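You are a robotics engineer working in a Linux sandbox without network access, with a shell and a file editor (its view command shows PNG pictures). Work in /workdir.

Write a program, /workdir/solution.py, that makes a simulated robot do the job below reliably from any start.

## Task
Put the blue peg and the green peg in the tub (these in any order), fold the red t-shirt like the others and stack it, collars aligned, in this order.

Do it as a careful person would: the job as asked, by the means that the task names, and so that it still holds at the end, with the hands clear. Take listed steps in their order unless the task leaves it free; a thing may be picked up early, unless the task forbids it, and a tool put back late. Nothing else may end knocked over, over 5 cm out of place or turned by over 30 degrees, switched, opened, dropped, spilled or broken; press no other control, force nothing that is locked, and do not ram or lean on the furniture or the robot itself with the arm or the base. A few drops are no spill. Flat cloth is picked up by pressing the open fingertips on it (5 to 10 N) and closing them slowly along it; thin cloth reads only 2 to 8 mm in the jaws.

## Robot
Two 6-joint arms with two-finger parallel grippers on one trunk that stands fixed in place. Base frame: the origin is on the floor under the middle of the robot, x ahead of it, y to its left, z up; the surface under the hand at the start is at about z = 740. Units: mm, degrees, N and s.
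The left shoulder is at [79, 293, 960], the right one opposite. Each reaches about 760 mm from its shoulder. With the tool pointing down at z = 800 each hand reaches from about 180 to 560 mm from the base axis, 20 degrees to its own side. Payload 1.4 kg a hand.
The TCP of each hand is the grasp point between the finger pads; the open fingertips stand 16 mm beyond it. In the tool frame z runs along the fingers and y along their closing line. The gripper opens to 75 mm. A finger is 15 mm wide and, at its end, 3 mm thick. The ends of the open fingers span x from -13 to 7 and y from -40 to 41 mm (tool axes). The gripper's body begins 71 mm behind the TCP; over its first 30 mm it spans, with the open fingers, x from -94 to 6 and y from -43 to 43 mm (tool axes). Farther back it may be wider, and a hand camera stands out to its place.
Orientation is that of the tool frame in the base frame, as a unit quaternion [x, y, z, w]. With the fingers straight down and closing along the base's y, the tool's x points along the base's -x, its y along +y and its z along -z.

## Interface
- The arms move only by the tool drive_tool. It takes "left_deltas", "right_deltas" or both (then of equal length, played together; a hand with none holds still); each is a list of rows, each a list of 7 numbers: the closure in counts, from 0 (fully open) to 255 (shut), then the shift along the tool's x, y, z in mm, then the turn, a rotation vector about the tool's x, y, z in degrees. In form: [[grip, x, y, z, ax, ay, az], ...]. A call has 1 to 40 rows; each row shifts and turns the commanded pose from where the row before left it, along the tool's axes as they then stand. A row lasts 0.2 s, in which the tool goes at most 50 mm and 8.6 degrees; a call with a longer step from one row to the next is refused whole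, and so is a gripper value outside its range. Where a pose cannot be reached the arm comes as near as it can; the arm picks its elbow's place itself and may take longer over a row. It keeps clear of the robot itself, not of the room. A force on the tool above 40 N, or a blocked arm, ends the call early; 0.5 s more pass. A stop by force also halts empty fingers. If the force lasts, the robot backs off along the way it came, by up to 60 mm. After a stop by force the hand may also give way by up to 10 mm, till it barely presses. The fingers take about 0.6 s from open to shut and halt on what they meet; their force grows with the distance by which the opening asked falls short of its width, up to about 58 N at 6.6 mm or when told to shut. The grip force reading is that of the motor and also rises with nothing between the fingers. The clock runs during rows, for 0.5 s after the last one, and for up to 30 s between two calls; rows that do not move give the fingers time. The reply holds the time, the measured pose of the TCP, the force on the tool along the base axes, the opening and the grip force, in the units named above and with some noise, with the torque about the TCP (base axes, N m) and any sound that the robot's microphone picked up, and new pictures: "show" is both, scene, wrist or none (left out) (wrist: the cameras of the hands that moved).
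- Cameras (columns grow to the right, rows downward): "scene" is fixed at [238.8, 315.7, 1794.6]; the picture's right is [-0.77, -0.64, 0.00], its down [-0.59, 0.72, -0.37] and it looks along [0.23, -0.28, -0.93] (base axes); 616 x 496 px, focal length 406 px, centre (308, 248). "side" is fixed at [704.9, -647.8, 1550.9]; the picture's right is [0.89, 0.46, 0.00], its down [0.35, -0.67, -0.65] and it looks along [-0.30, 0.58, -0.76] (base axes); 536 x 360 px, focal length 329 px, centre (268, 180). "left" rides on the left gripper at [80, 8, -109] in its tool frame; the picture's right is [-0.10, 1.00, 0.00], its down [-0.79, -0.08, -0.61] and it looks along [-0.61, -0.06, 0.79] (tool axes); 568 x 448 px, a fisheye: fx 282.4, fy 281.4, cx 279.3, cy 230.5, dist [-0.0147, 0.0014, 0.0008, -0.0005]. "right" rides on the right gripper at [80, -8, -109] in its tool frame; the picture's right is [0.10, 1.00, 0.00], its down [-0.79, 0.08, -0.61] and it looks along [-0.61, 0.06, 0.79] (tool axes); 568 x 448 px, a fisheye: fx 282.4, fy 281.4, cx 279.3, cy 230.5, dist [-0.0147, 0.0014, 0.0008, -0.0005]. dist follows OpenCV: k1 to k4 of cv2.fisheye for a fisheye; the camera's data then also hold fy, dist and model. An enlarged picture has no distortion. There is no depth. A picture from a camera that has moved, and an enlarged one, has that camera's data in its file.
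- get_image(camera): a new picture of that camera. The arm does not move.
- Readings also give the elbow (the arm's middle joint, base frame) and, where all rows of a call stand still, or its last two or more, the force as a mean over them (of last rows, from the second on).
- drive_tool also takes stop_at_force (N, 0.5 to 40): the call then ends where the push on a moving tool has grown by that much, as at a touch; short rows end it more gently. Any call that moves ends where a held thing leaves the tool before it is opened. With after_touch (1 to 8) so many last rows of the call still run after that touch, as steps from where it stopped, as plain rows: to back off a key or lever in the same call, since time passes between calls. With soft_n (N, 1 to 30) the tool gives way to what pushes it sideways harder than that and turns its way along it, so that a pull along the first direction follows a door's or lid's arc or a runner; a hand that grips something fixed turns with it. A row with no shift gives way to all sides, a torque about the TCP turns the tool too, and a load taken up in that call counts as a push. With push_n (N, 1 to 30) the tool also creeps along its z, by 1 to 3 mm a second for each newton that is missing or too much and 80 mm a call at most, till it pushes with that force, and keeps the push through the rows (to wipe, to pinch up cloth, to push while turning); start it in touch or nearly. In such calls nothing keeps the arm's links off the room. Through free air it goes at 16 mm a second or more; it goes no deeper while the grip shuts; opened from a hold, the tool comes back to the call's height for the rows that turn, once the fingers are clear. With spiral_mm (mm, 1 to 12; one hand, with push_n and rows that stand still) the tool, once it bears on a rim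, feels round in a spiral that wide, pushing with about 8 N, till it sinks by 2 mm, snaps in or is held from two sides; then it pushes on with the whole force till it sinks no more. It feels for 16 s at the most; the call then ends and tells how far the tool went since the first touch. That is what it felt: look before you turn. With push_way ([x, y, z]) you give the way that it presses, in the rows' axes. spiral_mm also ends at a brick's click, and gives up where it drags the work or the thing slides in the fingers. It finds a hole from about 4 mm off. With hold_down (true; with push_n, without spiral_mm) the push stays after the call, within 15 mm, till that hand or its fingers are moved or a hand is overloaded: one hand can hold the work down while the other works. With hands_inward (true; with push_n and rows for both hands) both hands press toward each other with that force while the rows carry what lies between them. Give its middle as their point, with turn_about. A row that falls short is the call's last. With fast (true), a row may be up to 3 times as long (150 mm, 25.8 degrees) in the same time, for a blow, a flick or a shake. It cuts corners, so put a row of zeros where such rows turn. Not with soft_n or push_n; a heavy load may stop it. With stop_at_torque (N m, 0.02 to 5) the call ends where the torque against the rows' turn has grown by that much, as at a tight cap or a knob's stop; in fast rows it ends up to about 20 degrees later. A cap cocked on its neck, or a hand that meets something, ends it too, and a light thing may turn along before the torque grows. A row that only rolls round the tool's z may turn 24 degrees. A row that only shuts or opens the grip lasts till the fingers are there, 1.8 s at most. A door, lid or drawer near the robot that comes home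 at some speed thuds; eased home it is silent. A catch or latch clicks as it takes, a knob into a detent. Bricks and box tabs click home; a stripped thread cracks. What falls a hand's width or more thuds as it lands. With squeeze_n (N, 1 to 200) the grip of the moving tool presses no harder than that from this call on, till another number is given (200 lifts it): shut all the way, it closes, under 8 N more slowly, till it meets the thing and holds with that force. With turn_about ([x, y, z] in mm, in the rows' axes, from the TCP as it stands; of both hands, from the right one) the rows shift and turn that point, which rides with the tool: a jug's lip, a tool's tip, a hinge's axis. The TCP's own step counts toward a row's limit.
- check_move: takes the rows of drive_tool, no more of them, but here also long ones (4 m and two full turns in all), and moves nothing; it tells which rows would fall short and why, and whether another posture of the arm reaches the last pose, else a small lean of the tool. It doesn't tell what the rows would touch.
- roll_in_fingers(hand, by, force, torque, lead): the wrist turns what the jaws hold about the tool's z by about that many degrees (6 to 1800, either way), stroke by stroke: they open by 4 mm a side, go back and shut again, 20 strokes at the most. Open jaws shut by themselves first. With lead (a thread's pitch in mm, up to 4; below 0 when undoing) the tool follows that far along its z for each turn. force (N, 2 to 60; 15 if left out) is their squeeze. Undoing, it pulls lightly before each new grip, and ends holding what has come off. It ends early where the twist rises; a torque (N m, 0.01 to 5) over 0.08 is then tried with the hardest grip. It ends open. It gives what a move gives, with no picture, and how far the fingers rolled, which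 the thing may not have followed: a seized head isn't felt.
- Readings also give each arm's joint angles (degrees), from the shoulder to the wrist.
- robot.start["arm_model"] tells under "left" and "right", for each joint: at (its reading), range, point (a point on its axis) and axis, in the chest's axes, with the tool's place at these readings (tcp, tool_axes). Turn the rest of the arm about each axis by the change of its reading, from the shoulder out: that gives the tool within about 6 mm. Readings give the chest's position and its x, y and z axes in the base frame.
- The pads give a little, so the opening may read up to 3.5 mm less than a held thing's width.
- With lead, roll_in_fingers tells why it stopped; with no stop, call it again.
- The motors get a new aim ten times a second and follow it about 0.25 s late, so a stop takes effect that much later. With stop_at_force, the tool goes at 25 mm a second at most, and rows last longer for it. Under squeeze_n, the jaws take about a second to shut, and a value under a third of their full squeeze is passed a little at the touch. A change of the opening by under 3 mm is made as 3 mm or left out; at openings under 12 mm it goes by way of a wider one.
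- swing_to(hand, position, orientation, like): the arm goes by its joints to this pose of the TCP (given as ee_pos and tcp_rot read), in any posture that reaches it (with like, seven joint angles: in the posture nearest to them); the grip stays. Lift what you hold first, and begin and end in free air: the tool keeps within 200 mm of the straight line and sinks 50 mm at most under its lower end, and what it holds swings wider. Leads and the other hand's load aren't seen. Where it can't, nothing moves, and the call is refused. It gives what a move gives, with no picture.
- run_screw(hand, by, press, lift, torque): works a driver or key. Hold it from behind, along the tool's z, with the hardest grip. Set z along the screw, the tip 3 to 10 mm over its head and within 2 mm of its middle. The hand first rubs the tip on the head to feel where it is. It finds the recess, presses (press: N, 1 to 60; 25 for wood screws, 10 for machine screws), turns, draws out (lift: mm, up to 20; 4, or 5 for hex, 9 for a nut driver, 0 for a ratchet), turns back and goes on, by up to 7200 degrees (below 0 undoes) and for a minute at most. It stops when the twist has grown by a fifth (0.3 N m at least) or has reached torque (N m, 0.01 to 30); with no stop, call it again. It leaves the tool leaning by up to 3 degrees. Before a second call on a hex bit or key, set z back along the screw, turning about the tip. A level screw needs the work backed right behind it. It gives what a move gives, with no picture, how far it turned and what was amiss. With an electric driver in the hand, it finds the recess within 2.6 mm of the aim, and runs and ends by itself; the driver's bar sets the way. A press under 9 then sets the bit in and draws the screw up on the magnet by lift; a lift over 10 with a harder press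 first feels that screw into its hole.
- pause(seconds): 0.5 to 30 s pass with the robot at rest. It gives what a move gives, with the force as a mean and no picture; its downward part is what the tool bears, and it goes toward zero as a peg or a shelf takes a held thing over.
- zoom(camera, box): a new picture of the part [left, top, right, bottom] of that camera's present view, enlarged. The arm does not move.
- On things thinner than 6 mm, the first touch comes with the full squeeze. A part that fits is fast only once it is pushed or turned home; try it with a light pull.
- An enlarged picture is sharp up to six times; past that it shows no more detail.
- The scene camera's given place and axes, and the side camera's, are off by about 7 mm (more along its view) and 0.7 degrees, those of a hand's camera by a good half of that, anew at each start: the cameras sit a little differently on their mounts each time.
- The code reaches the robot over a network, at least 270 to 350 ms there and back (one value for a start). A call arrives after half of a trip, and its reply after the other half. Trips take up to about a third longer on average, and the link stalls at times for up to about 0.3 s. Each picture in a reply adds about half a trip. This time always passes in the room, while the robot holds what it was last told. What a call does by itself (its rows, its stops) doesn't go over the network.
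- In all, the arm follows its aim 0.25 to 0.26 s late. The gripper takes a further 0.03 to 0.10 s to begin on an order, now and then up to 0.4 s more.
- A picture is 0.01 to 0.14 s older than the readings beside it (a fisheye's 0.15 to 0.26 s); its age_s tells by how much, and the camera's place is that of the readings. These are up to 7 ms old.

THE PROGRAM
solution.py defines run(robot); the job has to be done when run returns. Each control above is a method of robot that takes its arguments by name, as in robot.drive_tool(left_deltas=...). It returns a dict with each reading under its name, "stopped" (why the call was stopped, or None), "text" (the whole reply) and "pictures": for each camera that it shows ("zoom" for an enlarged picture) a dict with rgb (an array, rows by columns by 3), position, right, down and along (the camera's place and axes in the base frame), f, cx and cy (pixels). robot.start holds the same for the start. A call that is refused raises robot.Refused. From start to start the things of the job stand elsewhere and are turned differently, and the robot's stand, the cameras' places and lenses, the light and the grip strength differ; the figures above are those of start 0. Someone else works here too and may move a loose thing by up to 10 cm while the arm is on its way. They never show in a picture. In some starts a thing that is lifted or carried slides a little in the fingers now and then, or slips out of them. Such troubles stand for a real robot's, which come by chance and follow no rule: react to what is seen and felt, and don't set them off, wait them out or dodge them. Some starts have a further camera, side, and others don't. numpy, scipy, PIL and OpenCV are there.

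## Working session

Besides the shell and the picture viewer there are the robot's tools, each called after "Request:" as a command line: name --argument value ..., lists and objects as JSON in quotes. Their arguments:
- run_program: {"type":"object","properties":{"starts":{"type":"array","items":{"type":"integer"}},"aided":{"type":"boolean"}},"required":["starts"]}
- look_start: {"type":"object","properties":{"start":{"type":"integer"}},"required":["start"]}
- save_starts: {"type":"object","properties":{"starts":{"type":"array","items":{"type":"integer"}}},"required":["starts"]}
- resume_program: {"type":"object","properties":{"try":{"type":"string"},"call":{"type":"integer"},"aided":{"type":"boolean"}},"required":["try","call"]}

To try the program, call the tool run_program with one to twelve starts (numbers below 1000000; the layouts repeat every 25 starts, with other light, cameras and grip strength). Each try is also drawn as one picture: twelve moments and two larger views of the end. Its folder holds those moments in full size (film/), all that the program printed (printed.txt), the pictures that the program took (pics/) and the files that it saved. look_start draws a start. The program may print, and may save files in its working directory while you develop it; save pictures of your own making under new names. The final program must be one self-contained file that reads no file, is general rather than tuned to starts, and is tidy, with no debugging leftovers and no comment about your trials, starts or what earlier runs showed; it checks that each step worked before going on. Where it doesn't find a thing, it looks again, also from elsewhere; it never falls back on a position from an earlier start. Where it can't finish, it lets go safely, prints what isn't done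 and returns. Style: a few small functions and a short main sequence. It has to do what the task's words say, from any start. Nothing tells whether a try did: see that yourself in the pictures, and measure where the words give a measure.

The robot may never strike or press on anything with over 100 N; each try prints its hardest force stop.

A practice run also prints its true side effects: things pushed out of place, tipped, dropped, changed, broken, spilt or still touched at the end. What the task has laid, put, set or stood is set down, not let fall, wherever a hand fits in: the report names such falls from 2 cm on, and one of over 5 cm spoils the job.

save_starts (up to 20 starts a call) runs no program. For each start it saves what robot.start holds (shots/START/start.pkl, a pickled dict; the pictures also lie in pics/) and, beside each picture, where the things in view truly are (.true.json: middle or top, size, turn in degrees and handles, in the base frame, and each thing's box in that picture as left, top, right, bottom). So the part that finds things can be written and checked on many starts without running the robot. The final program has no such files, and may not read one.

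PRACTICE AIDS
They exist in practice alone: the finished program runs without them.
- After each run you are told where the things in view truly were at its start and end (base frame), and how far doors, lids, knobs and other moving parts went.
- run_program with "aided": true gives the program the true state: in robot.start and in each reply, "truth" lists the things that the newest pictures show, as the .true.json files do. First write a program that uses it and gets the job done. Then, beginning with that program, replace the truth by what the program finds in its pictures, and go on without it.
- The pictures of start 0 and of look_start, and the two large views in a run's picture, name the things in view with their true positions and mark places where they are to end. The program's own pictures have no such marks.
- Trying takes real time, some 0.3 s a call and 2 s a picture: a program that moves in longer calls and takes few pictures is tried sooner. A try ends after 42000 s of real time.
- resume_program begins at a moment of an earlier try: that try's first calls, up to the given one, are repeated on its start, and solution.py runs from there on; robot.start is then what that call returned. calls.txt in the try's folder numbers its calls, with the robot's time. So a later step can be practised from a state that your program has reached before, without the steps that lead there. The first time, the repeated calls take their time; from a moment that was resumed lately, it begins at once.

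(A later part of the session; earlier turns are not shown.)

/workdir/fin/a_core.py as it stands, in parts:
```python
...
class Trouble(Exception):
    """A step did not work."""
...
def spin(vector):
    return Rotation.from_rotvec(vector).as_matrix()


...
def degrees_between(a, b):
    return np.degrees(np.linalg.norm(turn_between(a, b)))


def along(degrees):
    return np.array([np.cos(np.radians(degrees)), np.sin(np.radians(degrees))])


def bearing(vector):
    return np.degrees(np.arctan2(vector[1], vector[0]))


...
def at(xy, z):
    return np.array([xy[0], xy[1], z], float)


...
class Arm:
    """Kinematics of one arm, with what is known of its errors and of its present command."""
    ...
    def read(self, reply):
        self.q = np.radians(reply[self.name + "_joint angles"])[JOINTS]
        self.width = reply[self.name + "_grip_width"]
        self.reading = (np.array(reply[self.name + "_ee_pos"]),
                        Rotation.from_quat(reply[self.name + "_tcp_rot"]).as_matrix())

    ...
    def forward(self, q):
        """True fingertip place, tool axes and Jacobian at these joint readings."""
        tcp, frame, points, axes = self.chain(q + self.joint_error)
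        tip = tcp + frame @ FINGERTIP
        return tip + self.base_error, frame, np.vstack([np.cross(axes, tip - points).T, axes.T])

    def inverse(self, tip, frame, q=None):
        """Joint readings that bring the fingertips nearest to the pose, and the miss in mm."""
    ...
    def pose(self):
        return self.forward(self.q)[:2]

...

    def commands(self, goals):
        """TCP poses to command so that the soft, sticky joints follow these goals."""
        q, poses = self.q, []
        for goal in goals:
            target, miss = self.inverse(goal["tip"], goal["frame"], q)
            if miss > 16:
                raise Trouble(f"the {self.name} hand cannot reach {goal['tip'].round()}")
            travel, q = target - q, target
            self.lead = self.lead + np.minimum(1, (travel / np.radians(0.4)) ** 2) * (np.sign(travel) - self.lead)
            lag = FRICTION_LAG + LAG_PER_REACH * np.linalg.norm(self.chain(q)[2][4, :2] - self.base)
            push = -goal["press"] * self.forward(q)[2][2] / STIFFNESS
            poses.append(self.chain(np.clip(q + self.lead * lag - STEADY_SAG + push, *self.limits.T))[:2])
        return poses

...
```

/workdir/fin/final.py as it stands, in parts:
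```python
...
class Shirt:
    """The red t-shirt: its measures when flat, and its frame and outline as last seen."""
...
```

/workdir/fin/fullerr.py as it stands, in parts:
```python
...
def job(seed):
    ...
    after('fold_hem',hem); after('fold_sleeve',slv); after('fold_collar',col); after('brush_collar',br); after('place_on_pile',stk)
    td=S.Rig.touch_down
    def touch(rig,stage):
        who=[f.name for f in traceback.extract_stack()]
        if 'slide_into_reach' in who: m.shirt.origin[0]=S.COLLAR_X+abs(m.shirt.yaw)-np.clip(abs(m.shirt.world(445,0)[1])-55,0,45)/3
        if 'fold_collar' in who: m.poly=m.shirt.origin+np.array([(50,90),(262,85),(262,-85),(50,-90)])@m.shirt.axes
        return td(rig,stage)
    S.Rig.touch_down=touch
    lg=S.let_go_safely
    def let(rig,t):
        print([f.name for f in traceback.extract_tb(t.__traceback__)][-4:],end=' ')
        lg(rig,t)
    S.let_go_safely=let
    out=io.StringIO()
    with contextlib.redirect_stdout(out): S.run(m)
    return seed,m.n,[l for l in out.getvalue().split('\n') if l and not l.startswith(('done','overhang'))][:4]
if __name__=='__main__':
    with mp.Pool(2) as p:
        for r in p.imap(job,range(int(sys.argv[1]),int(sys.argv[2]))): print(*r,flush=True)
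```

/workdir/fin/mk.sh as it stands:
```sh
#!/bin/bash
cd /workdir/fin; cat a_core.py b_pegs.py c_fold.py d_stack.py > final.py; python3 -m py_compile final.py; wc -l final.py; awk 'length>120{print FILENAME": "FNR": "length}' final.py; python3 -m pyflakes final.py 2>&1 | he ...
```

```bash
cd /workdir/fin && python3 - <<'EOF'
s=open('a_core.py').read()
old='''        for goal in goals:
            target, miss = self.inverse(goal["tip"], goal["frame"], q)
            if miss > 16:
                raise Trouble(f"the {self.name} hand cannot reach {goal['tip'].round()}")
            travel, q = target - q, target
'''
new='''        for goal in goals:
            target = self.joints_for(goal["tip"], goal["frame"], q)
            travel, q = target - q, target
'''
assert old in s; s=s.replace(old,new)
old='''    def commands(self, goals):
'''
new='''    def joints_for(self, tip, frame, q):
        """Joint readings for a pose. Where the wrist cannot bend enough, the fingers lean away from the shoulder."""
        hinge = at(along(bearing(tip[:2] - self.base) - 90), 0)
        for degrees, allowed in [(degrees, 2) for degrees in range(0, 14, 2)] + [(0, 16)]:
            target, miss = self.inverse(tip, spin(hinge * np.radians(degrees)) @ frame, q)
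            if miss < allowed:
                return target
        raise Trouble(f"the {self.name} hand cannot reach {tip.round()}")

    def commands(self, goals):
'''
assert old in s; s=s.replace(old,new)
open('a_core.py','w').write(s)
s=open('fullerr.py').read()
s=s.replace("    lg=S.let_go_safely\n","""    J=S.Arm.joints_for; worst={}
    def jf(self,tip,frame,q):
        t=J(self,tip,frame,q); p,f,_=self.forward(t); d=S.degrees_between(f,frame); e=np.linalg.norm(p-tip)
        over=np.degrees(np.maximum(t+self.joint_error-self.limits[:,1],self.limits[:,0]-t-self.joint_error)).max()
        if d>1 or e>2 or over>0:
            k=self.name[0]+':'+[f.name for f in traceback.extract_stack() if f.name not in('jf','commands','together','move','peek','g','touch')][-1]
            worst[k]=np.maximum(worst.get(k,0),np.round([d,e,over])).astype(int).tolist()
        return t
    S.Arm.joints_for=jf
    CU=S.Shirt.check_unmoved
    def cu(self,picture):
        try: CU(self,picture)
        except S.Trouble: cv2.imwrite(f'/tmp/alarm{seed}.png',picture['rgb'][:,:,::-1]); raise
    S.Shirt.check_unmoved=cu
    lg=S.let_go_safely
""").replace("return seed,m.n,","return seed,m.n,worst,").replace("range(int(sys.argv[1]),int(sys.argv[2]))","eval(sys.argv[1])")
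open('fullerr.py','w').write(s)
EOF
./mk.sh; time timeout 570 python3 fullerr.py "[10,14,31,40,42,49]+list(range(50,90))"
```

```text
1391 final.py
python3.13: No module named pyflakes
10 110 {'r:carry_over': [4, 0, 0]} []
14 110 {'l:set_down': [6, 0, 0], 'l:retreat': [2, 0, 0]} []
31 110 {'r:carry_over': [4, 0, 0]} []
40 110 {'r:carry_over': [4, 0, 0]} []
42 110 {'r:carry_over': [4, 0, 0]} []
49 114 {} ["['fold_hem', 'pinch_edges', 'cu', 'check_unmoved'] trouble: the red t-shirt is not where it was seen"]
50 110 {'r:carry_over': [4, 0, 0]} []
51 110 {} []
52 110 {} []
53 110 {} []
54 106 {} []
55 110 {} []
56 110 {} []
57 110 {} []
58 107 {} []
59 110 {} []
60 110 {} []
61 110 {} []
62 110 {} []
63 106 {} []
64 110 {} []
65 110 {'r:carry_over': [2, 0, 0]} []
66 110 {} []
67 110 {'r:carry_over': [8, 0, 0]} []
68 110 {} []
69 110 {} []
70 110 {} []
71 106 {} []
72 110 {'r:carry_over': [4, 0, 0]} []
73 110 {} []
74 110 {} []
75 110 {} []
76 110 {} []
77 110 {} []
78 110 {} []
79 106 {} []
80 114 {} ["['fold_hem', 'pinch_edges', 'cu', 'check_unmoved'] trouble: the red t-shirt is not where it was seen"]
81 110 {} []
82 110 {} []
83 107 {} []
84 110 {} []
85 110 {'r:carry_over': [2, 0, 0]} []
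86 110 {'r:carry_over': [0, 0, 1]} []
87 110 {} []
88 106 {} []
89 110 {} []
real	7m43.513s
user	14m51.404s
sys	0m10.332s
```

```bash
cd /workdir/fin && python3 -c "
import cv2,numpy as np
cv2.imwrite('/workdir/m0.png',np.hstack([cv2.imread(f'/tmp/alarm{s}.png') for s in (49,80)]))"
```

```text
(no output)
```

View /workdir/m0.png

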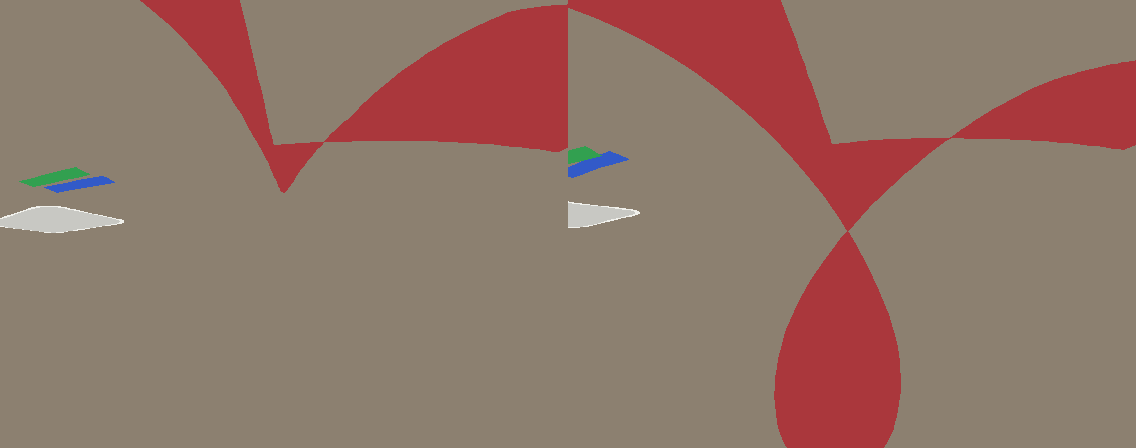

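```bash
cd /workdir/fin && python3 undefined.py && mkdir -p v5 && cp a_core.py b_pegs.py c_fold.py d_stack.py final.py v5/ && cp final.py ../solution.py && df -h /workdir | tail -1
```

```text
unused {'run'}
unused methods []
/dev/vda        252G  7.6G   74G  10% /
```

Request:
run_program --starts '[320,318,322,323,324,325,326,327,328,329,330,332]' --aided false

```text
start 320: the program ran to its end; ended at 476 s after 209 calls; force stops 0; side effects: none; picture: runs/044_start320/film.png
truly, at the start (base frame, mm): blue peg middle [350.0, 427.0, 747.0], turned 121.0 degrees; peg tub top [555.0, -299.0, 744.0], turned -53.0 degrees; green peg middle [516.0, 455.0, 747.0], turned -161.0 degrees; red t-shirt middle [396.0, 93.0, 742.0], its own corners (two of the hem, then the upper outer ends) [[596.0, 296.0, 742.0], [652.0, -32.0, 742.0], [326.0, -175.0, 743.0], [240.0, 322.0, 743.0]], the middle of its top edge [196.0, 58.0, 742.0], 100% lying open; folded yellow t-shirt middle [280.0, -342.0, 771.0], turned -93.0 degrees; folded blue t-shirt middle [290.0, -353.0, 750.0], turned -95.0 degrees; tub middle [555.0, -299.0, 765.0], turned -53.0 degrees
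truly, at the end (base frame, mm): blue peg middle [552.0, -290.0, 751.0], turned -69.0 degrees; peg tub top [555.0, -299.0, 744.0], turned -53.0 degrees; green peg middle [551.0, -292.0, 766.0], turned 115.0 degrees; red t-shirt middle [265.0, -343.0, 796.0], its own corners (two of the hem, then the upper outer ends) [[334.0, -331.0, 793.0], [323.0, -342.0, 794.0], [296.0, -286.0, 804.0], [267.0, -252.0, 776.0]], the middle of its top edge [387.0, -348.0, 777.0], 26% lying open; white test lead middle [262.0, -564.0, 743.0]; red test lead middle [262.0, -666.0, 743.0]; white test plug middle [380.0, -588.0, 746.0], turned -90.0 degrees; folded yellow t-shirt middle [267.0, -349.0, 771.0], turned -93.0 degrees; red test plug middle [380.0, -642.0, 746.0], turned -90.0 degrees; white test plug middle [380.0, -540.0, 746.0], turned -90.0 degrees; red test plug middle [380.0, -690.0, 746.0], turned -90.0 degrees; folded blue t-shirt middle [286.0, -355.0, 750.0], turned -95.0 degrees; brown test plug middle [381.0, -744.0, 746.0], turned -90.0 degrees
done: blue peg into the tub
trouble: stopped in row 8 (right hand): the held thing left the tool; the commanded pose is now the measured one
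trouble: stopped in row 5 (right hand): the held thing left the tool; the commanded pose is now the measured one
done: green peg into the tub
done: fold the red t-shirt
trouble: a hand fell short of its way
not done: stack it neatly

start 318: the program ran to its end; ended at 243 s after 102 calls; force stops 0; side effects: none; picture: runs/044_start318/film.png
truly, at the start (base frame, mm): blue peg middle [518.0, 447.0, 747.0], turned 166.0 degrees; peg tub top [710.0, -178.0, 744.0], turned -81.0 degrees; green peg middle [384.0, 469.0, 747.0], turned 164.0 degrees; red t-shirt middle [482.0, 82.0, 742.0], its own corners (two of the hem, then the upper outer ends) [[701.0, 265.0, 742.0], [725.0, -68.0, 742.0], [386.0, -179.0, 743.0], [349.0, 325.0, 743.0]], the middle of its top edge [280.0, 67.0, 742.0], 100% lying open; folded yellow t-shirt middle [355.0, -360.0, 771.0], turned -108.0 degrees; folded blue t-shirt middle [361.0, -369.0, 750.0], turned -110.0 degrees
truly, at the end (base frame, mm): blue peg middle [741.0, -185.0, 751.0], turned 96.0 degrees; peg tub top [710.0, -178.0, 744.0], turned -81.0 degrees; green peg middle [699.0, -185.0, 751.0], turned 90.0 degrees; red t-shirt middle [421.0, 72.0, 742.0], its own corners (two of the hem, then the upper outer ends) [[644.0, 248.0, 742.0], [660.0, -84.0, 742.0], [312.0, -174.0, 742.0], [294.0, 314.0, 741.0]], the middle of its top edge [221.0, 58.0, 742.0], 100% lying open; white test lead middle [312.0, -564.0, 743.0]; red test lead middle [312.0, -666.0, 743.0]; white test plug middle [430.0, -588.0, 746.0], turned -90.0 degrees; folded yellow t-shirt middle [355.0, -360.0, 771.0], turned -108.0 degrees; red test plug middle [430.0, -642.0, 746.0], turned -90.0 degrees; white test plug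 middle [430.0, -540.0, 746.0], turned -90.0 degrees; folded blue t-shirt middle [361.0, -369.0, 750.0], turned -110.0 degrees; red test plug middle [430.0, -690.0, 746.0], turned -90.0 degrees; brown test plug middle [431.0, -744.0, 746.0], turned -90.0 degrees
done: blue peg into the tub
done: green peg into the tub
trouble: a hand fell short of its way
not done: fold the red t-shirt; stack it neatly

start 322: the program ran to its end; ended at 469 s after 201 calls; force stops 0; side effects: none; picture: runs/044_start322/film.png
truly, at the start (base frame, mm): blue peg middle [430.0, 264.0, 747.0], turned -144.0 degrees; peg tub top [608.0, -431.0, 744.0], turned -124.0 degrees; green peg middle [561.0, 326.0, 747.0], turned 49.0 degrees; red t-shirt middle [471.0, 24.0, 742.0], its own corners (two of the hem, then the upper outer ends) [[676.0, 222.0, 742.0], [724.0, -108.0, 742.0], [393.0, -242.0, 743.0], [321.0, 257.0, 743.0]], the middle of its top edge [270.0, -5.0, 742.0], 100% lying open; black key stem middle [370.0, 795.0, 764.0], turned -90.0 degrees; folded yellow t-shirt middle [369.0, -374.0, 771.0], turned -94.0 degrees; brass contact rail middle [435.0, 777.0, 755.0], turned -90.0 degrees; folded blue t-shirt middle [378.0, -386.0, 750.0], turned -96.0 degrees; black key stem middle [370.0, 830.0, 764.0], turned -90.0 degrees; black key stem middle [370.0, 865.0, 764.0], turned -90.0 degrees; black key stem middle [370.0, 900.0, 764.0], turned -90.0 degrees
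truly, at the end (base frame, mm): blue peg middle [627.0, -445.0, 751.0], turned -119.0 degrees; peg tub top [608.0, -431.0, 744.0], turned -124.0 degrees; green peg middle [621.0, -440.0, 766.0], turned 71.0 degrees; red t-shirt middle [359.0, -380.0, 796.0], its own corners (two of the hem, then the upper outer ends) [[410.0, -376.0, 792.0], [417.0, -395.0, 790.0], [395.0, -336.0, 807.0], [414.0, -424.0, 793.0]], the middle of its top edge [472.0, -392.0, 785.0], 25% lying open; white test lead middle [312.0, -664.0, 743.0]; red test lead middle [312.0, -766.0, 743.0]; folded yellow t-shirt middle [368.0, -374.0, 771.0], turned -93.0 degrees; white test plug middle [430.0, -640.0, 746.0], turned -90.0 degrees; white test plug middle [430.0, -688.0, 746.0], turned -90.0 degrees; folded blue t-shirt middle [378.0, -386.0, 750.0], turned -96.0 degrees; red test plug middle [430.0, -742.0, 746.0], turned -90.0 degrees; brass contact rail middle [435.0, 777.0, 755.0], turned -90.0 degrees; red test plug middle [430.0, -790.0, 746.0], turned -90.0 degrees
done: blue peg into the tub
trouble: the peg is not in the jaws
done: green peg into the tub
done: fold the red t-shirt
overhang at the crease, right, collar and left edges (mm): [  3.   2.   4. -10.]
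done: stack it neatly

start 323: the program ran to its end; ended at 469 s after 200 calls; force stops 0; side effects: none; picture: runs/044_start323/film.png
truly, at the start (base frame, mm): blue peg middle [280.0, 345.0, 747.0], turned 109.0 degrees; peg tub top [630.0, -328.0, 744.0], turned -129.0 degrees; green peg middle [563.0, 330.0, 747.0], turned -130.0 degrees; red t-shirt middle [455.0, -7.0, 742.0], its own corners (two of the hem, then the upper outer ends) [[658.0, 193.0, 742.0], [709.0, -136.0, 742.0], [380.0, -274.0, 743.0], [303.0, 225.0, 743.0]], the middle of its top edge [255.0, -38.0, 742.0], 100% lying open; folded yellow t-shirt middle [332.0, -420.0, 771.0], turned -101.0 degrees; black key stem middle [370.0, 795.0, 764.0], turned -90.0 degrees; folded blue t-shirt middle [340.0, -434.0, 750.0], turned -103.0 degrees; brass contact rail middle [435.0, 777.0, 755.0], turned -90.0 degrees; black key stem middle [370.0, 830.0, 764.0], turned -90.0 degrees; tub middle [630.0, -328.0, 765.0], turned -129.0 degrees
truly, at the end (base frame, mm): blue peg middle [639.0, -339.0, 751.0], turned 69.0 degrees; peg tub top [630.0, -328.0, 744.0], turned -129.0 degrees; green peg middle [642.0, -334.0, 766.0], turned -113.0 degrees; red t-shirt middle [317.0, -422.0, 795.0], its own corners (two of the hem, then the upper outer ends) [[384.0, -422.0, 787.0], [371.0, -444.0, 792.0], [367.0, -364.0, 803.0], [369.0, -351.0, 793.0]], the middle of its top edge [432.0, -442.0, 783.0], 26% lying open; white test lead middle [312.0, -664.0, 743.0]; folded yellow t-shirt middle [332.0, -418.0, 771.0], turned -101.0 degrees; red test lead middle [312.0, -766.0, 743.0]; folded blue t-shirt middle [340.0, -432.0, 750.0], turned -103.0 degrees; black key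 stem middle [370.0, 795.0, 764.0], turned -90.0 degrees; white test plug middle [430.0, -640.0, 746.0], turned -90.0 degrees; black key stem middle [370.0, 830.0, 764.0], turned -90.0 degrees; white test plug middle [430.0, -688.0, 746.0], turned -90.0 degrees; black key stem middle [370.0, 865.0, 764.0], turned -90.0 degrees; red test plug middle [430.0, -742.0, 746.0], turned -90.0 degrees; brass contact rail middle [435.0, 777.0, 755.0], turned -90.0 degrees; red test plug middle [430.0, -790.0, 746.0], turned -90.0 degrees
done: blue peg into the tub
trouble: the peg is not in the jaws
done: green peg into the tub
done: fold the red t-shirt
overhang at the crease, right, collar and left edges (mm): [  7.   7.   6. -10.]
done: stack it neatly

start 324: the program ran to its end; ended at 439 s after 183 calls; force stops 0; side effects: none; picture: runs/044_start324/film.png
truly, at the start (base frame, mm): blue peg middle [250.0, 436.0, 747.0], turned 176.0 degrees; peg tub top [609.0, -269.0, 744.0], turned -85.0 degrees; green peg middle [409.0, 460.0, 747.0], turned -31.0 degrees; red t-shirt middle [420.0, 102.0, 742.0], its own corners (two of the hem, then the upper outer ends) [[653.0, 266.0, 742.0], [650.0, -67.0, 742.0], [302.0, -149.0, 743.0], [308.0, 356.0, 743.0]], the middle of its top edge [217.0, 104.0, 742.0], 100% lying open; folded yellow t-shirt middle [287.0, -355.0, 771.0], turned -99.0 degrees; folded blue t-shirt middle [296.0, -370.0, 750.0], turned -101.0 degrees
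truly, at the end (base frame, mm): blue peg middle [637.0, -261.0, 751.0], turned -93.0 degrees; peg tub top [613.0, -268.0, 744.0], turned -87.0 degrees; green peg middle [609.0, -270.0, 751.0], turned -91.0 degrees; red t-shirt middle [276.0, -354.0, 796.0], its own corners (two of the hem, then the upper outer ends) [[339.0, -363.0, 797.0], [345.0, -376.0, 792.0], [318.0, -298.0, 805.0], [328.0, -288.0, 790.0]], the middle of its top edge [384.0, -381.0, 783.0], 25% lying open; white test lead middle [262.0, -564.0, 743.0]; red test lead middle [262.0, -666.0, 743.0]; folded yellow t-shirt middle [287.0, -354.0, 771.0], turned -99.0 degrees; white test plug middle [380.0, -588.0, 746.0], turned -90.0 degrees; white test plug middle [380.0, -540.0, 746.0], turned -90.0 degrees; red test plug middle [380.0, -642.0, 746.0], turned -90.0 degrees; folded blue t-shirt middle [296.0, -369.0, 750.0], turned -102.0 degrees; red test plug middle [380.0, -690.0, 746.0], turned -90.0 degrees; brown test plug middle [381.0, -744.0, 746.0], turned -90.0 degrees
done: blue peg into the tub
done: green peg into the tub
done: fold the red t-shirt
overhang at the crease, right, collar and left edges (mm): [  2.   9.   5. -11.]
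done: stack it neatly

start 325: the program ran to its end; ended at 448 s after 192 calls; force stops 0; side effects: none; picture: runs/044_start325/film.png
truly, at the start (base frame, mm): blue peg middle [430.0, 394.0, 747.0], turned -41.0 degrees; peg tub top [601.0, -387.0, 744.0], turned -83.0 degrees; green peg middle [560.0, 404.0, 747.0], turned -52.0 degrees; red t-shirt middle [444.0, 15.0, 742.0], its own corners (two of the hem, then the upper outer ends) [[677.0, 179.0, 742.0], [674.0, -154.0, 742.0], [326.0, -236.0, 743.0], [332.0, 269.0, 743.0]], the middle of its top edge [241.0, 17.0, 742.0], 100% lying open; black key stem middle [370.0, 795.0, 764.0], turned -90.0 degrees; brass contact rail middle [435.0, 777.0, 755.0], turned -90.0 degrees; black key stem middle [370.0, 830.0, 764.0], turned -90.0 degrees; black key stem middle [370.0, 865.0, 764.0], turned -90.0 degrees; black key stem middle [370.0, 900.0, 764.0], turned -90.0 degrees; folded yellow t-shirt middle [339.0, -402.0, 771.0], turned -86.0 degrees; folded blue t-shirt middle [352.0, -407.0, 750.0], turned -89.0 degrees
truly, at the end (base frame, mm): blue peg middle [615.0, -379.0, 751.0], turned 82.0 degrees; peg tub top [601.0, -387.0, 744.0], turned -83.0 degrees; green peg middle [610.0, -382.0, 766.0], turned 82.0 degrees; red t-shirt middle [329.0, -401.0, 794.0], its own corners (two of the hem, then the upper outer ends) [[393.0, -395.0, 788.0], [374.0, -403.0, 790.0], [367.0, -341.0, 804.0], [355.0, -314.0, 791.0]], the middle of its top edge [446.0, -402.0, 783.0], 26% lying open; white test lead middle [312.0, -664.0, 743.0]; red test lead middle [312.0, -766.0, 743.0]; folded yellow t-shirt middle [337.0, -399.0, 771.0], turned -87.0 degrees; folded blue t-shirt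 middle [350.0, -405.0, 750.0], turned -90.0 degrees; black key stem middle [370.0, 795.0, 764.0], turned -90.0 degrees; white test plug middle [430.0, -640.0, 746.0], turned -90.0 degrees; white test plug middle [430.0, -688.0, 746.0], turned -90.0 degrees; brass contact rail middle [435.0, 777.0, 755.0], turned -90.0 degrees; red test plug middle [430.0, -742.0, 746.0], turned -90.0 degrees; red test plug middle [430.0, -790.0, 746.0], turned -90.0 degrees
done: blue peg into the tub
done: green peg into the tub
done: fold the red t-shirt
overhang at the crease, right, collar and left edges (mm): [ 1.  3.  9. -3.]
done: stack it neatly

start 326: the program ran to its end; ended at 445 s after 192 calls; force stops 0; side effects: none; picture: runs/044_start326/film.png
truly, at the start (base frame, mm): blue peg middle [649.0, 306.0, 747.0], turned 142.0 degrees; peg tub top [574.0, -357.0, 744.0], turned -56.0 degrees; green peg middle [241.0, 252.0, 747.0], turned -48.0 degrees; red t-shirt middle [401.0, -35.0, 742.0], its own corners (two of the hem, then the upper outer ends) [[621.0, 146.0, 742.0], [643.0, -186.0, 742.0], [303.0, -295.0, 743.0], [269.0, 209.0, 743.0]], the middle of its top edge [199.0, -49.0, 742.0], 100% lying open; folded yellow t-shirt middle [276.0, -421.0, 771.0], turned -91.0 degrees; folded blue t-shirt middle [287.0, -430.0, 750.0], turned -93.0 degrees; tub middle [574.0, -357.0, 765.0], turned -56.0 degrees; black key stem middle [320.0, 745.0, 764.0], turned -90.0 degrees; brass contact rail middle [385.0, 727.0, 755.0], turned -90.0 degrees; black key stem middle [320.0, 780.0, 764.0], turned -90.0 degrees; black key stem middle [320.0, 815.0, 764.0], turned -90.0 degrees; black key stem middle [320.0, 850.0, 764.0], turned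 -90.0 degrees
truly, at the end (base frame, mm): blue peg middle [580.0, -346.0, 751.0], turned -67.0 degrees; peg tub top [574.0, -357.0, 744.0], turned -56.0 degrees; green peg middle [582.0, -351.0, 766.0], turned 102.0 degrees; red t-shirt middle [273.0, -420.0, 794.0], its own corners (two of the hem, then the upper outer ends) [[354.0, -411.0, 792.0], [334.0, -451.0, 790.0], [325.0, -475.0, 791.0], [317.0, -372.0, 792.0]], the middle of its top edge [388.0, -434.0, 782.0], 26% lying open; white test lead middle [262.0, -714.0, 743.0]; folded yellow t-shirt middle [276.0, -419.0, 771.0], turned -90.0 degrees; folded blue t-shirt middle [286.0, -428.0, 750.0], turned -93.0 degrees; red test lead middle [262.0, -816.0, 743.0]; brass contact rail middle [385.0, 727.0, 755.0], turned -90.0 degrees; white test plug middle [380.0, -690.0, 746.0], turned -90.0 degrees; white test plug middle [380.0, -738.0, 746.0], turned -90.0 degrees
done: blue peg into the tub
done: green peg into the tub
done: fold the red t-shirt
overhang at the crease, right, collar and left edges (mm): [-9.  5. 10.  3.]
done: stack it neatly

start 327: the program ran to its end; ended at 417 s after 212 calls; force stops 0; side effects: none; picture: runs/044_start327/film.png
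truly, at the start (base frame, mm): blue peg middle [598.0, 302.0, 747.0], turned 85.0 degrees; peg tub top [533.0, -441.0, 744.0], turned -75.0 degrees; green peg middle [237.0, 354.0, 747.0], turned -130.0 degrees; red t-shirt middle [393.0, -10.0, 742.0], its own corners (two of the hem, then the upper outer ends) [[602.0, 184.0, 742.0], [643.0, -146.0, 742.0], [310.0, -274.0, 743.0], [248.0, 226.0, 743.0]], the middle of its top edge [192.0, -35.0, 742.0], 100% lying open; black key stem middle [320.0, 795.0, 764.0], turned -90.0 degrees; brass contact rail middle [385.0, 777.0, 755.0], turned -90.0 degrees; folded yellow t-shirt middle [298.0, -392.0, 771.0], turned -87.0 degrees; black key stem middle [320.0, 830.0, 764.0], turned -90.0 degrees; folded blue t-shirt middle [310.0, -398.0, 750.0], turned -89.0 degrees; black key stem middle [320.0, 865.0, 764.0], turned -90.0 degrees; black key stem middle [320.0, 900.0, 764.0], turned -90.0 degrees; tub middle [533.0, -441.0, 765.0], turned -75.0 degrees
truly, at the end (base frame, mm): blue peg middle [535.0, -425.0, 751.0], turned -86.0 degrees; peg tub top [533.0, -441.0, 744.0], turned -75.0 degrees; green peg middle [171.0, 298.0, 747.0], turned -129.0 degrees; red t-shirt middle [392.0, -10.0, 742.0], its own corners (two of the hem, then the upper outer ends) [[600.0, 184.0, 742.0], [643.0, -146.0, 742.0], [310.0, -274.0, 742.0], [248.0, 226.0, 743.0]], the middle of its top edge [192.0, -35.0, 742.0], 100% lying open; white test lead middle [262.0, -664.0, 743.0]; red test lead middle [262.0, -766.0, 743.0]; folded yellow t-shirt middle [298.0, -392.0, 771.0], turned -87.0 degrees; folded blue t-shirt middle [310.0, -398.0, 750.0], turned -89.0 degrees; white test plug middle [380.0, -640.0, 746.0], turned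 -90.0 degrees; white test plug middle [380.0, -688.0, 746.0], turned -90.0 degrees; red test plug middle [380.0, -742.0, 746.0], turned -90.0 degrees; red test plug middle [380.0, -790.0, 746.0], turned -90.0 degrees; black key stem middle [320.0, 900.0, 764.0], turned -90.0 degrees; brown test plug middle [381.0, -844.0, 746.0], turned -90.0 degrees
done: blue peg into the tub
trouble: the peg is not in the jaws
trouble: a hand fell short of its way
trouble: a hand fell short of its way
trouble: a hand fell short of its way
trouble: a hand fell short of its way
trouble: a hand fell short of its way
trouble: a hand fell short of its way
trouble: the green peg is not in the tub
not done: green peg into the tub; fold the red t-shirt; stack it neatly

start 328: the program ran to its end; ended at 442 s after 184 calls; force stops 0; side effects: none; picture: runs/044_start328/film.png
truly, at the start (base frame, mm): blue peg middle [470.0, 269.0, 747.0], turned -137.0 degrees; peg tub top [647.0, -342.0, 744.0], turned -73.0 degrees; green peg middle [444.0, 348.0, 747.0], turned 159.0 degrees; red t-shirt middle [440.0, -22.0, 742.0], its own corners (two of the hem, then the upper outer ends) [[661.0, 158.0, 742.0], [681.0, -174.0, 742.0], [341.0, -281.0, 743.0], [309.0, 222.0, 743.0]], the middle of its top edge [238.0, -35.0, 742.0], 100% lying open; black key stem middle [370.0, 795.0, 764.0], turned -90.0 degrees; brass contact rail middle [435.0, 777.0, 755.0], turned -90.0 degrees; black key stem middle [370.0, 830.0, 764.0], turned -90.0 degrees; folded yellow t-shirt middle [355.0, -392.0, 771.0], turned -70.0 degrees; black key stem middle [370.0, 865.0, 764.0], turned -90.0 degrees; folded blue t-shirt middle [368.0, -393.0, 750.0], turned -73.0 degrees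; black key stem middle [370.0, 900.0, 764.0], turned -90.0 degrees
truly, at the end (base frame, mm): blue peg middle [668.0, -327.0, 751.0], turned 103.0 degrees; peg tub top [647.0, -342.0, 744.0], turned -73.0 degrees; green peg middle [666.0, -335.0, 766.0], turned -88.0 degrees; red t-shirt middle [341.0, -409.0, 796.0], its own corners (two of the hem, then the upper outer ends) [[409.0, -383.0, 795.0], [412.0, -405.0, 797.0], [404.0, -457.0, 795.0], [354.0, -453.0, 805.0]], the middle of its top edge [446.0, -366.0, 783.0], 24% lying open; white test lead middle [312.0, -664.0, 743.0]; red test lead middle [312.0, -766.0, 743.0]; folded yellow t-shirt middle [350.0, -395.0, 771.0], turned -71.0 degrees; folded blue t-shirt middle [367.0, -391.0, 750.0], turned -74.0 degrees; white test plug middle [430.0, -640.0, 746.0], turned -90.0 degrees; white test plug middle [430.0, -688.0, 746.0], turned -90.0 degrees; red test plug middle [430.0, -742.0, 746.0], turned -90.0 degrees; red test plug middle [430.0, -790.0, 746.0], turned -90.0 degrees
done: blue peg into the tub
done: green peg into the tub
done: fold the red t-shirt
overhang at the crease, right, collar and left edges (mm): [  7.  10.   2. -17.]
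done: stack it neatly

start 329: the program ran to its end; ended at 436 s after 191 calls; force stops 0; side effects: none; picture: runs/044_start329/film.png
truly, at the start (base frame, mm): blue peg middle [359.0, 389.0, 747.0], turned 166.0 degrees; peg tub top [543.0, -225.0, 744.0], turned -98.0 degrees; green peg middle [628.0, 434.0, 747.0], turned 84.0 degrees; red t-shirt middle [408.0, 96.0, 742.0], its own corners (two of the hem, then the upper outer ends) [[624.0, 283.0, 742.0], [653.0, -49.0, 742.0], [316.0, -165.0, 743.0], [271.0, 338.0, 743.0]], the middle of its top edge [206.0, 78.0, 742.0], 100% lying open; folded yellow t-shirt middle [289.0, -352.0, 771.0], turned -80.0 degrees; folded blue t-shirt middle [302.0, -351.0, 750.0], turned -83.0 degrees; tub middle [543.0, -225.0, 765.0], turned -98.0 degrees
truly, at the end (base frame, mm): blue peg middle [541.0, -233.0, 751.0], turned 84.0 degrees; peg tub top [543.0, -225.0, 744.0], turned -98.0 degrees; green peg middle [547.0, -226.0, 766.0], turned 82.0 degrees; red t-shirt middle [277.0, -353.0, 796.0], its own corners (two of the hem, then the upper outer ends) [[345.0, -332.0, 795.0], [336.0, -331.0, 790.0], [306.0, -298.0, 810.0], [261.0, -274.0, 783.0]], the middle of its top edge [390.0, -341.0, 772.0], 25% lying open; white test lead middle [262.0, -564.0, 743.0]; red test lead middle [262.0, -666.0, 743.0]; folded yellow t-shirt middle [272.0, -361.0, 771.0], turned -82.0 degrees; white test plug middle [380.0, -588.0, 746.0], turned -90.0 degrees; white test plug middle [380.0, -540.0, 746.0], turned -90.0 degrees; red test plug middle [380.0, -642.0, 746.0], turned -90.0 degrees; folded blue t-shirt middle [299.0, -354.0, 750.0], turned -84.0 degrees; red test plug middle [380.0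, -690.0, 746.0], turned -90.0 degrees; brown test plug middle [381.0, -744.0, 746.0], turned -90.0 degrees
done: blue peg into the tub
done: green peg into the tub
done: fold the red t-shirt
overhang at the crease, right, collar and left edges (mm): [-2.  2. -3. -6.]
done: stack it neatly

start 330: the program ran to its end; ended at 460 s after 200 calls; force stops 0; side effects: none; picture: runs/044_start330/film.png
truly, at the start (base frame, mm): blue peg middle [537.0, 463.0, 747.0], turned 66.0 degrees; peg tub top [570.0, -248.0, 744.0], turned -79.0 degrees; green peg middle [317.0, 401.0, 747.0], turned 105.0 degrees; red t-shirt middle [399.0, 103.0, 742.0], its own corners (two of the hem, then the upper outer ends) [[618.0, 285.0, 742.0], [641.0, -47.0, 742.0], [302.0, -157.0, 743.0], [267.0, 346.0, 743.0]], the middle of its top edge [197.0, 88.0, 742.0], 100% lying open; black key stem middle [320.0, 895.0, 764.0], turned -90.0 degrees; brass contact rail middle [385.0, 877.0, 755.0], turned -90.0 degrees; folded yellow t-shirt middle [272.0, -333.0, 771.0], turned -92.0 degrees; black key stem middle [320.0, 930.0, 764.0], turned -90.0 degrees; folded blue t-shirt middle [282.0, -344.0, 750.0], turned -95.0 degrees; black key stem middle [320.0, 965.0, 764.0], turned -90.0 degrees; tub middle [570.0, -248.0, 765.0], turned -79.0 degrees; black key stem middle [320.0, 1000.0, 764.0], turned -90.0 degrees
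truly, at the end (base frame, mm): blue peg middle [581.0, -235.0, 751.0], turned -89.0 degrees; peg tub top [570.0, -248.0, 744.0], turned -79.0 degrees; green peg middle [582.0, -241.0, 766.0], turned -103.0 degrees; red t-shirt middle [271.0, -337.0, 795.0], its own corners (two of the hem, then the upper outer ends) [[337.0, -325.0, 791.0], [335.0, -347.0, 790.0], [309.0, -281.0, 812.0], [292.0, -270.0, 793.0]], the middle of its top edge [383.0, -352.0, 769.0], 25% lying open; white test lead middle [262.0, -564.0, 743.0]; red test lead middle [262.0, -666.0, 743.0]; white test plug middle [380.0, -588.0, 746.0], turned -90.0 degrees; white test plug middle [380.0, -540.0, 746.0], turned -90.0 degrees; folded yellow t-shirt middle [264.0, -338.0, 771.0], turned -92.0 degrees; red test plug middle [380.0, -642.0, 746.0], turned -90.0 degrees; red test plug middle [380.0, -690.0, 746.0], turned -90.0 degrees; folded blue t-shirt middle [275.0, -348.0, 750.0], turned -95.0 degrees; brown test plug middle [381.0, -744.0, 746.0], turned -90.0 degrees; black key stem middle [320.0, 895.0, 764.0], turned -90.0 degrees; black key stem middle [320.0, 930.0, 764.0], turned -90.0 degrees; brass contact rail middle [385.0, 877.0, 755.0], turned -90.0 degrees
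done: blue peg into the tub
done: green peg into the tub
done: fold the red t-shirt
overhang at the crease, right, collar and left edges (mm): [ -7.  10.   9. -11.]
done: stack it neatly

start 332: the program ran to its end; ended at 443 s after 190 calls; force stops 0; side effects: none; picture: runs/044_start332/film.png
truly, at the start (base frame, mm): blue peg middle [377.0, 379.0, 747.0], turned -91.0 degrees; peg tub top [577.0, -380.0, 744.0], turned -115.0 degrees; green peg middle [468.0, 396.0, 747.0], turned 31.0 degrees; red t-shirt middle [400.0, 54.0, 742.0], its own corners (two of the hem, then the upper outer ends) [[624.0, 231.0, 742.0], [639.0, -102.0, 742.0], [297.0, -204.0, 743.0], [274.0, 301.0, 743.0]], the middle of its top edge [197.0, 45.0, 742.0], 100% lying open; folded yellow t-shirt middle [319.0, -392.0, 771.0], turned -90.0 degrees; folded blue t-shirt middle [330.0, -400.0, 750.0], turned -92.0 degrees
truly, at the end (base frame, mm): blue peg middle [583.0, -390.0, 751.0], turned -101.0 degrees; peg tub top [577.0, -380.0, 744.0], turned -115.0 degrees; green peg middle [584.0, -390.0, 766.0], turned 78.0 degrees; red t-shirt middle [308.0, -393.0, 796.0], its own corners (two of the hem, then the upper outer ends) [[374.0, -380.0, 789.0], [350.0, -371.0, 788.0], [344.0, -329.0, 800.0], [364.0, -356.0, 796.0]], the middle of its top edge [422.0, -399.0, 783.0], 25% lying open; white test lead middle [262.0, -614.0, 743.0]; red test lead middle [262.0, -716.0, 743.0]; folded yellow t-shirt middle [319.0, -390.0, 771.0], turned -90.0 degrees; white test plug middle [380.0, -590.0, 746.0], turned -90.0 degrees; white test plug middle [380.0, -638.0, 746.0], turned -90.0 degrees; folded blue t-shirt middle [329.0, -398.0, 750.0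], turned -93.0 degrees; red test plug middle [380.0, -692.0, 746.0], turned -90.0 degrees; red test plug middle [380.0, -740.0, 746.0], turned -90.0 degrees; brown test plug middle [381.0, -794.0, 746.0], turned -90.0 degrees
done: blue peg into the tub
done: green peg into the tub
done: fold the red t-shirt
overhang at the crease, right, collar and left edges (mm): [ 1.  7.  6. -4.]
done: stack it neatly
```

```bash
cd /workdir/runs && ls 044_start318 && for s in 318 320 327; do echo "== $s"; tail -12 044_start$s/calls.txt | cut -c1-330; done
```

```text
calls.txt
film
film.png
pics
printed.txt
solution.py
== 318
91 226.8 s drive_tool
92 227.8 s drive_tool
93 228.9 s drive_tool
94 230.1 s drive_tool
95 232.4 s swing_to
96 234.7 s drive_tool
97 235.7 s drive_tool
98 236.8 s drive_tool
99 237.8 s drive_tool
100 238.9 s drive_tool
101 240.1 s drive_tool
102 242.6 s swing_to
== 320
198 458.0 s drive_tool
199 459.2 s drive_tool
200 461.3 s drive_tool
201 463.1 s drive_tool
202 464.5 s drive_tool
203 466.6 s drive_tool
204 468.4 s drive_tool
205 469.4 s drive_tool
206 470.4 s swing_to
207 472.2 s drive_tool
208 473.5 s drive_tool
209 475.5 s swing_to
== 327
191 395.4 s swing_to
192 397.2 s drive_tool
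193 399.0 s swing_to
194 400.8 s drive_tool
195 403.7 s swing_to
196 404.1 s zoom
197 408.1 s swing_to
198 410.7 s drive_tool
199 412.0 s swing_to
200 413.9 s drive_tool
201 415.3 s drive_tool
202 417.1 s swing_to
```

```bash
cd /workdir/runs && sed -n 76,102p 044_start318/calls.txt | tr '\n' ';'; echo; ls 044_start318/pics | grep png | tail -8 | tr '\n' ' '; echo; sed -n 175,209p 044_start320/calls.txt | tr '\n' ';'; echo; ls 044_start320/pics | grep png | tail -8| tr '\n' ' '; echo; sed -n 50,120p 044_start327/calls.txt | tr '\n' ';'; ls 044_start327/pics | grep png | tr '\n' ' '; grep -rh "out of reach" /workdir/runs/*/log.txt 2>/dev/null | cut -c1-400 | sort | uniq -c | sort -rn | head -20
```

```text
76 200.4 s swing_to;77 204.7 s drive_tool;78 206.6 s swing_to;79 206.9 s zoom;80 207.5 s zoom;81 208.1 s zoom;82 210.5 s swing_to;83 212.9 s swing_to;84 215.3 s drive_tool;85 217.4 s drive_tool;86 220.7 s drive_tool;87 221.7 s swing_to;88 222.8 s swing_to;89 224.7 s drive_tool;90 225.7 s drive_tool;91 226.8 s drive_tool;92 227.8 s drive_tool;93 228.9 s drive_tool;94 230.1 s drive_tool;95 232.4 s swing_to;96 234.7 s drive_tool;97 235.7 s drive_tool;98 236.8 s drive_tool;99 237.8 s drive_tool;100 238.9 s drive_tool;101 240.1 s drive_tool;102 242.6 s swing_to;
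086_right.png 093_right.png 098_right.png 101_zoom.png 103_right.png 106_zoom.png 107_zoom.png 108_zoom.png 
175 401.4 s swing_to;176 405.1 s drive_tool;177 407.4 s drive_tool;178 411.0 s drive_tool;179 413.7 s drive_tool;180 421.2 s drive_tool;181 426.5 s drive_tool;182 428.2 s drive_tool;183 429.4 s drive_tool;184 433.0 s drive_tool;185 434.6 s drive_tool;186 436.0 s drive_tool;187 439.9 s drive_tool;188 441.1 s drive_tool;189 443.8 s swing_to;190 445.3 s swing_to;191 445.6 s zoom;192 447.5 s swing_to;193 448.9 s drive_tool;194 450.9 s drive_tool;195 452.8 s drive_tool;196 454.2 s drive_tool;197 456.2 s drive_tool;198 458.0 s drive_tool;199 459.2 s drive_tool;200 461.3 s drive_tool;201 463.1 s drive_tool;202 464.5 s drive_tool;203 466.6 s drive_tool;204 468.4 s drive_tool;205 469.4 s drive_tool;206 470.4 s swing_to;207 472.2 s drive_tool;208 473.5 s drive_tool;209 475.5 s swing_to;
205_zoom.png 206_zoom.png 207_zoom.png 209_right.png 211_zoom.png 212_zoom.png 213_zoom.png 233_zoom.png 
50 129.0 s swing_to;51 131.9 s drive_tool;52 134.5 s drive_tool;53 139.4 s drive_tool;54 141.1 s drive_tool;55 143.0 s drive_tool;56 144.3 s drive_tool;57 146.0 s swing_to;58 146.4 s zoom;59 147.1 s zoom;60 149.1 s swing_to;61 151.0 s drive_tool;62 152.9 s swing_to;63 154.7 s drive_tool;64 156.5 s swing_to;65 158.3 s drive_tool;66 161.1 s swing_to;67 162.8 s swing_to;68 164.5 s drive_tool;69 166.4 s swing_to;70 168.1 s drive_tool;71 170.1 s swing_to;72 171.8 s drive_tool;73 174.8 s swing_to;74 175.1 s zoom;75 178.8 s swing_to;76 181.9 s drive_tool;77 184.5 s pause;78 186.7 s pause;79 189.0 s pause;80 191.0 s drive_tool;81 192.3 s drive_tool;82 194.1 s swing_to;83 194.5 s zoom;84 195.2 s zoom;85 197.2 s swing_to;86 198.9 s drive_tool;87 200.8 s swing_to;88 202.5 s drive_tool;89 204.3 s swing_to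;90 206.1 s drive_tool;91 209.0 s swing_to;92 210.7 s swing_to;93 212.4 s drive_tool;94 214.3 s swing_to;95 216.0 s drive_tool;96 217.9 s swing_to;97 219.6 s drive_tool;98 222.5 s swing_to;99 222.8 s zoom;100 226.7 s swing_to;101 229.3 s drive_tool;102 231.8 s pause;103 234.1 s pause;104 236.4 s pause;105 238.5 s drive_tool;106 239.8 s drive_tool;107 241.6 s swing_to;108 242.0 s zoom;109 242.7 s zoom;110 244.7 s swing_to;111 246.4 s drive_tool;112 248.3 s swing_to;113 250.0 s drive_tool;114 251.9 s swing_to;115 253.7 s drive_tool;116 256.5 s swing_to;117 258.2 s swing_to;118 259.9 s drive_tool;119 261.8 s swing_to;120 263.5 s drive_tool;000_left.png 000_right.png 000_scene.png 000_side.png 003_zoom.png 004_zoom.png 007_left.png 008_left.png 010_left.png 011_left.png 013_left.png 014_left.png 018_right.png 020_right.png 021_right.png 023_right.png 024_right.png 026_right.png 029_zoom.png 030_zoom.png 033_left.png 046_zoom.png 047_zoom.png 050_right.png 058_right.png 064_right.png 066_zoom.png 067_zoom.png 070_left.png 078_zoom.png 079_zoom.png 082_left.png 084_left.png 087_left.png 090_right.png 093_right.png 095_right.png 097_zoom.png 100_left.png 111_zoom.png 112_zoom.png 114_left.png 117_left.png 119_left.png 122_right.png 125_right.png 127_right.png 129_zoom.png 132_left.png 143_zoom.png 144_zoom.png 146_left.png 148_left.png 150_left.png 154_right.png 156_right.png 158_right.png 161_zoom.png 163_left.png 169_zoom.png 170_zoom.png 172_left.png 174_left.png 176_left.png 180_right.png 182_right.png 184_right.png 186_zoom.png 189_left.png 199_zoom.png 200_zoom.png 203_left.png 205_left.png 207_left.png 210_right.png 212_right.png 215_right.png 217_zoom.png 219_left.png 227_zoom.png 228_zoom.png 230_left.png 232_left.png 234_left.png 238_right.png 240_right.png 242_right.png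 244_zoom.png 246_left.png       1 [  128] TEXT ['left hand out of reach, approached as far as the arm can: row 1 (row 1: the arm would meet the other arm; short by 4.0 mm and 0.0 degrees)', 'right hand out of reach, approached as far as the arm can: row 1 (row 1: the arm would meet the other arm; short by 21.0 mm and 2.0 degrees)']
      1 [  127] TEXT ['right hand out of reach, approached as far as the arm can: row 1 (row 1: the arm would meet the other arm; short by 18.0 mm and 2.0 degrees)']
```

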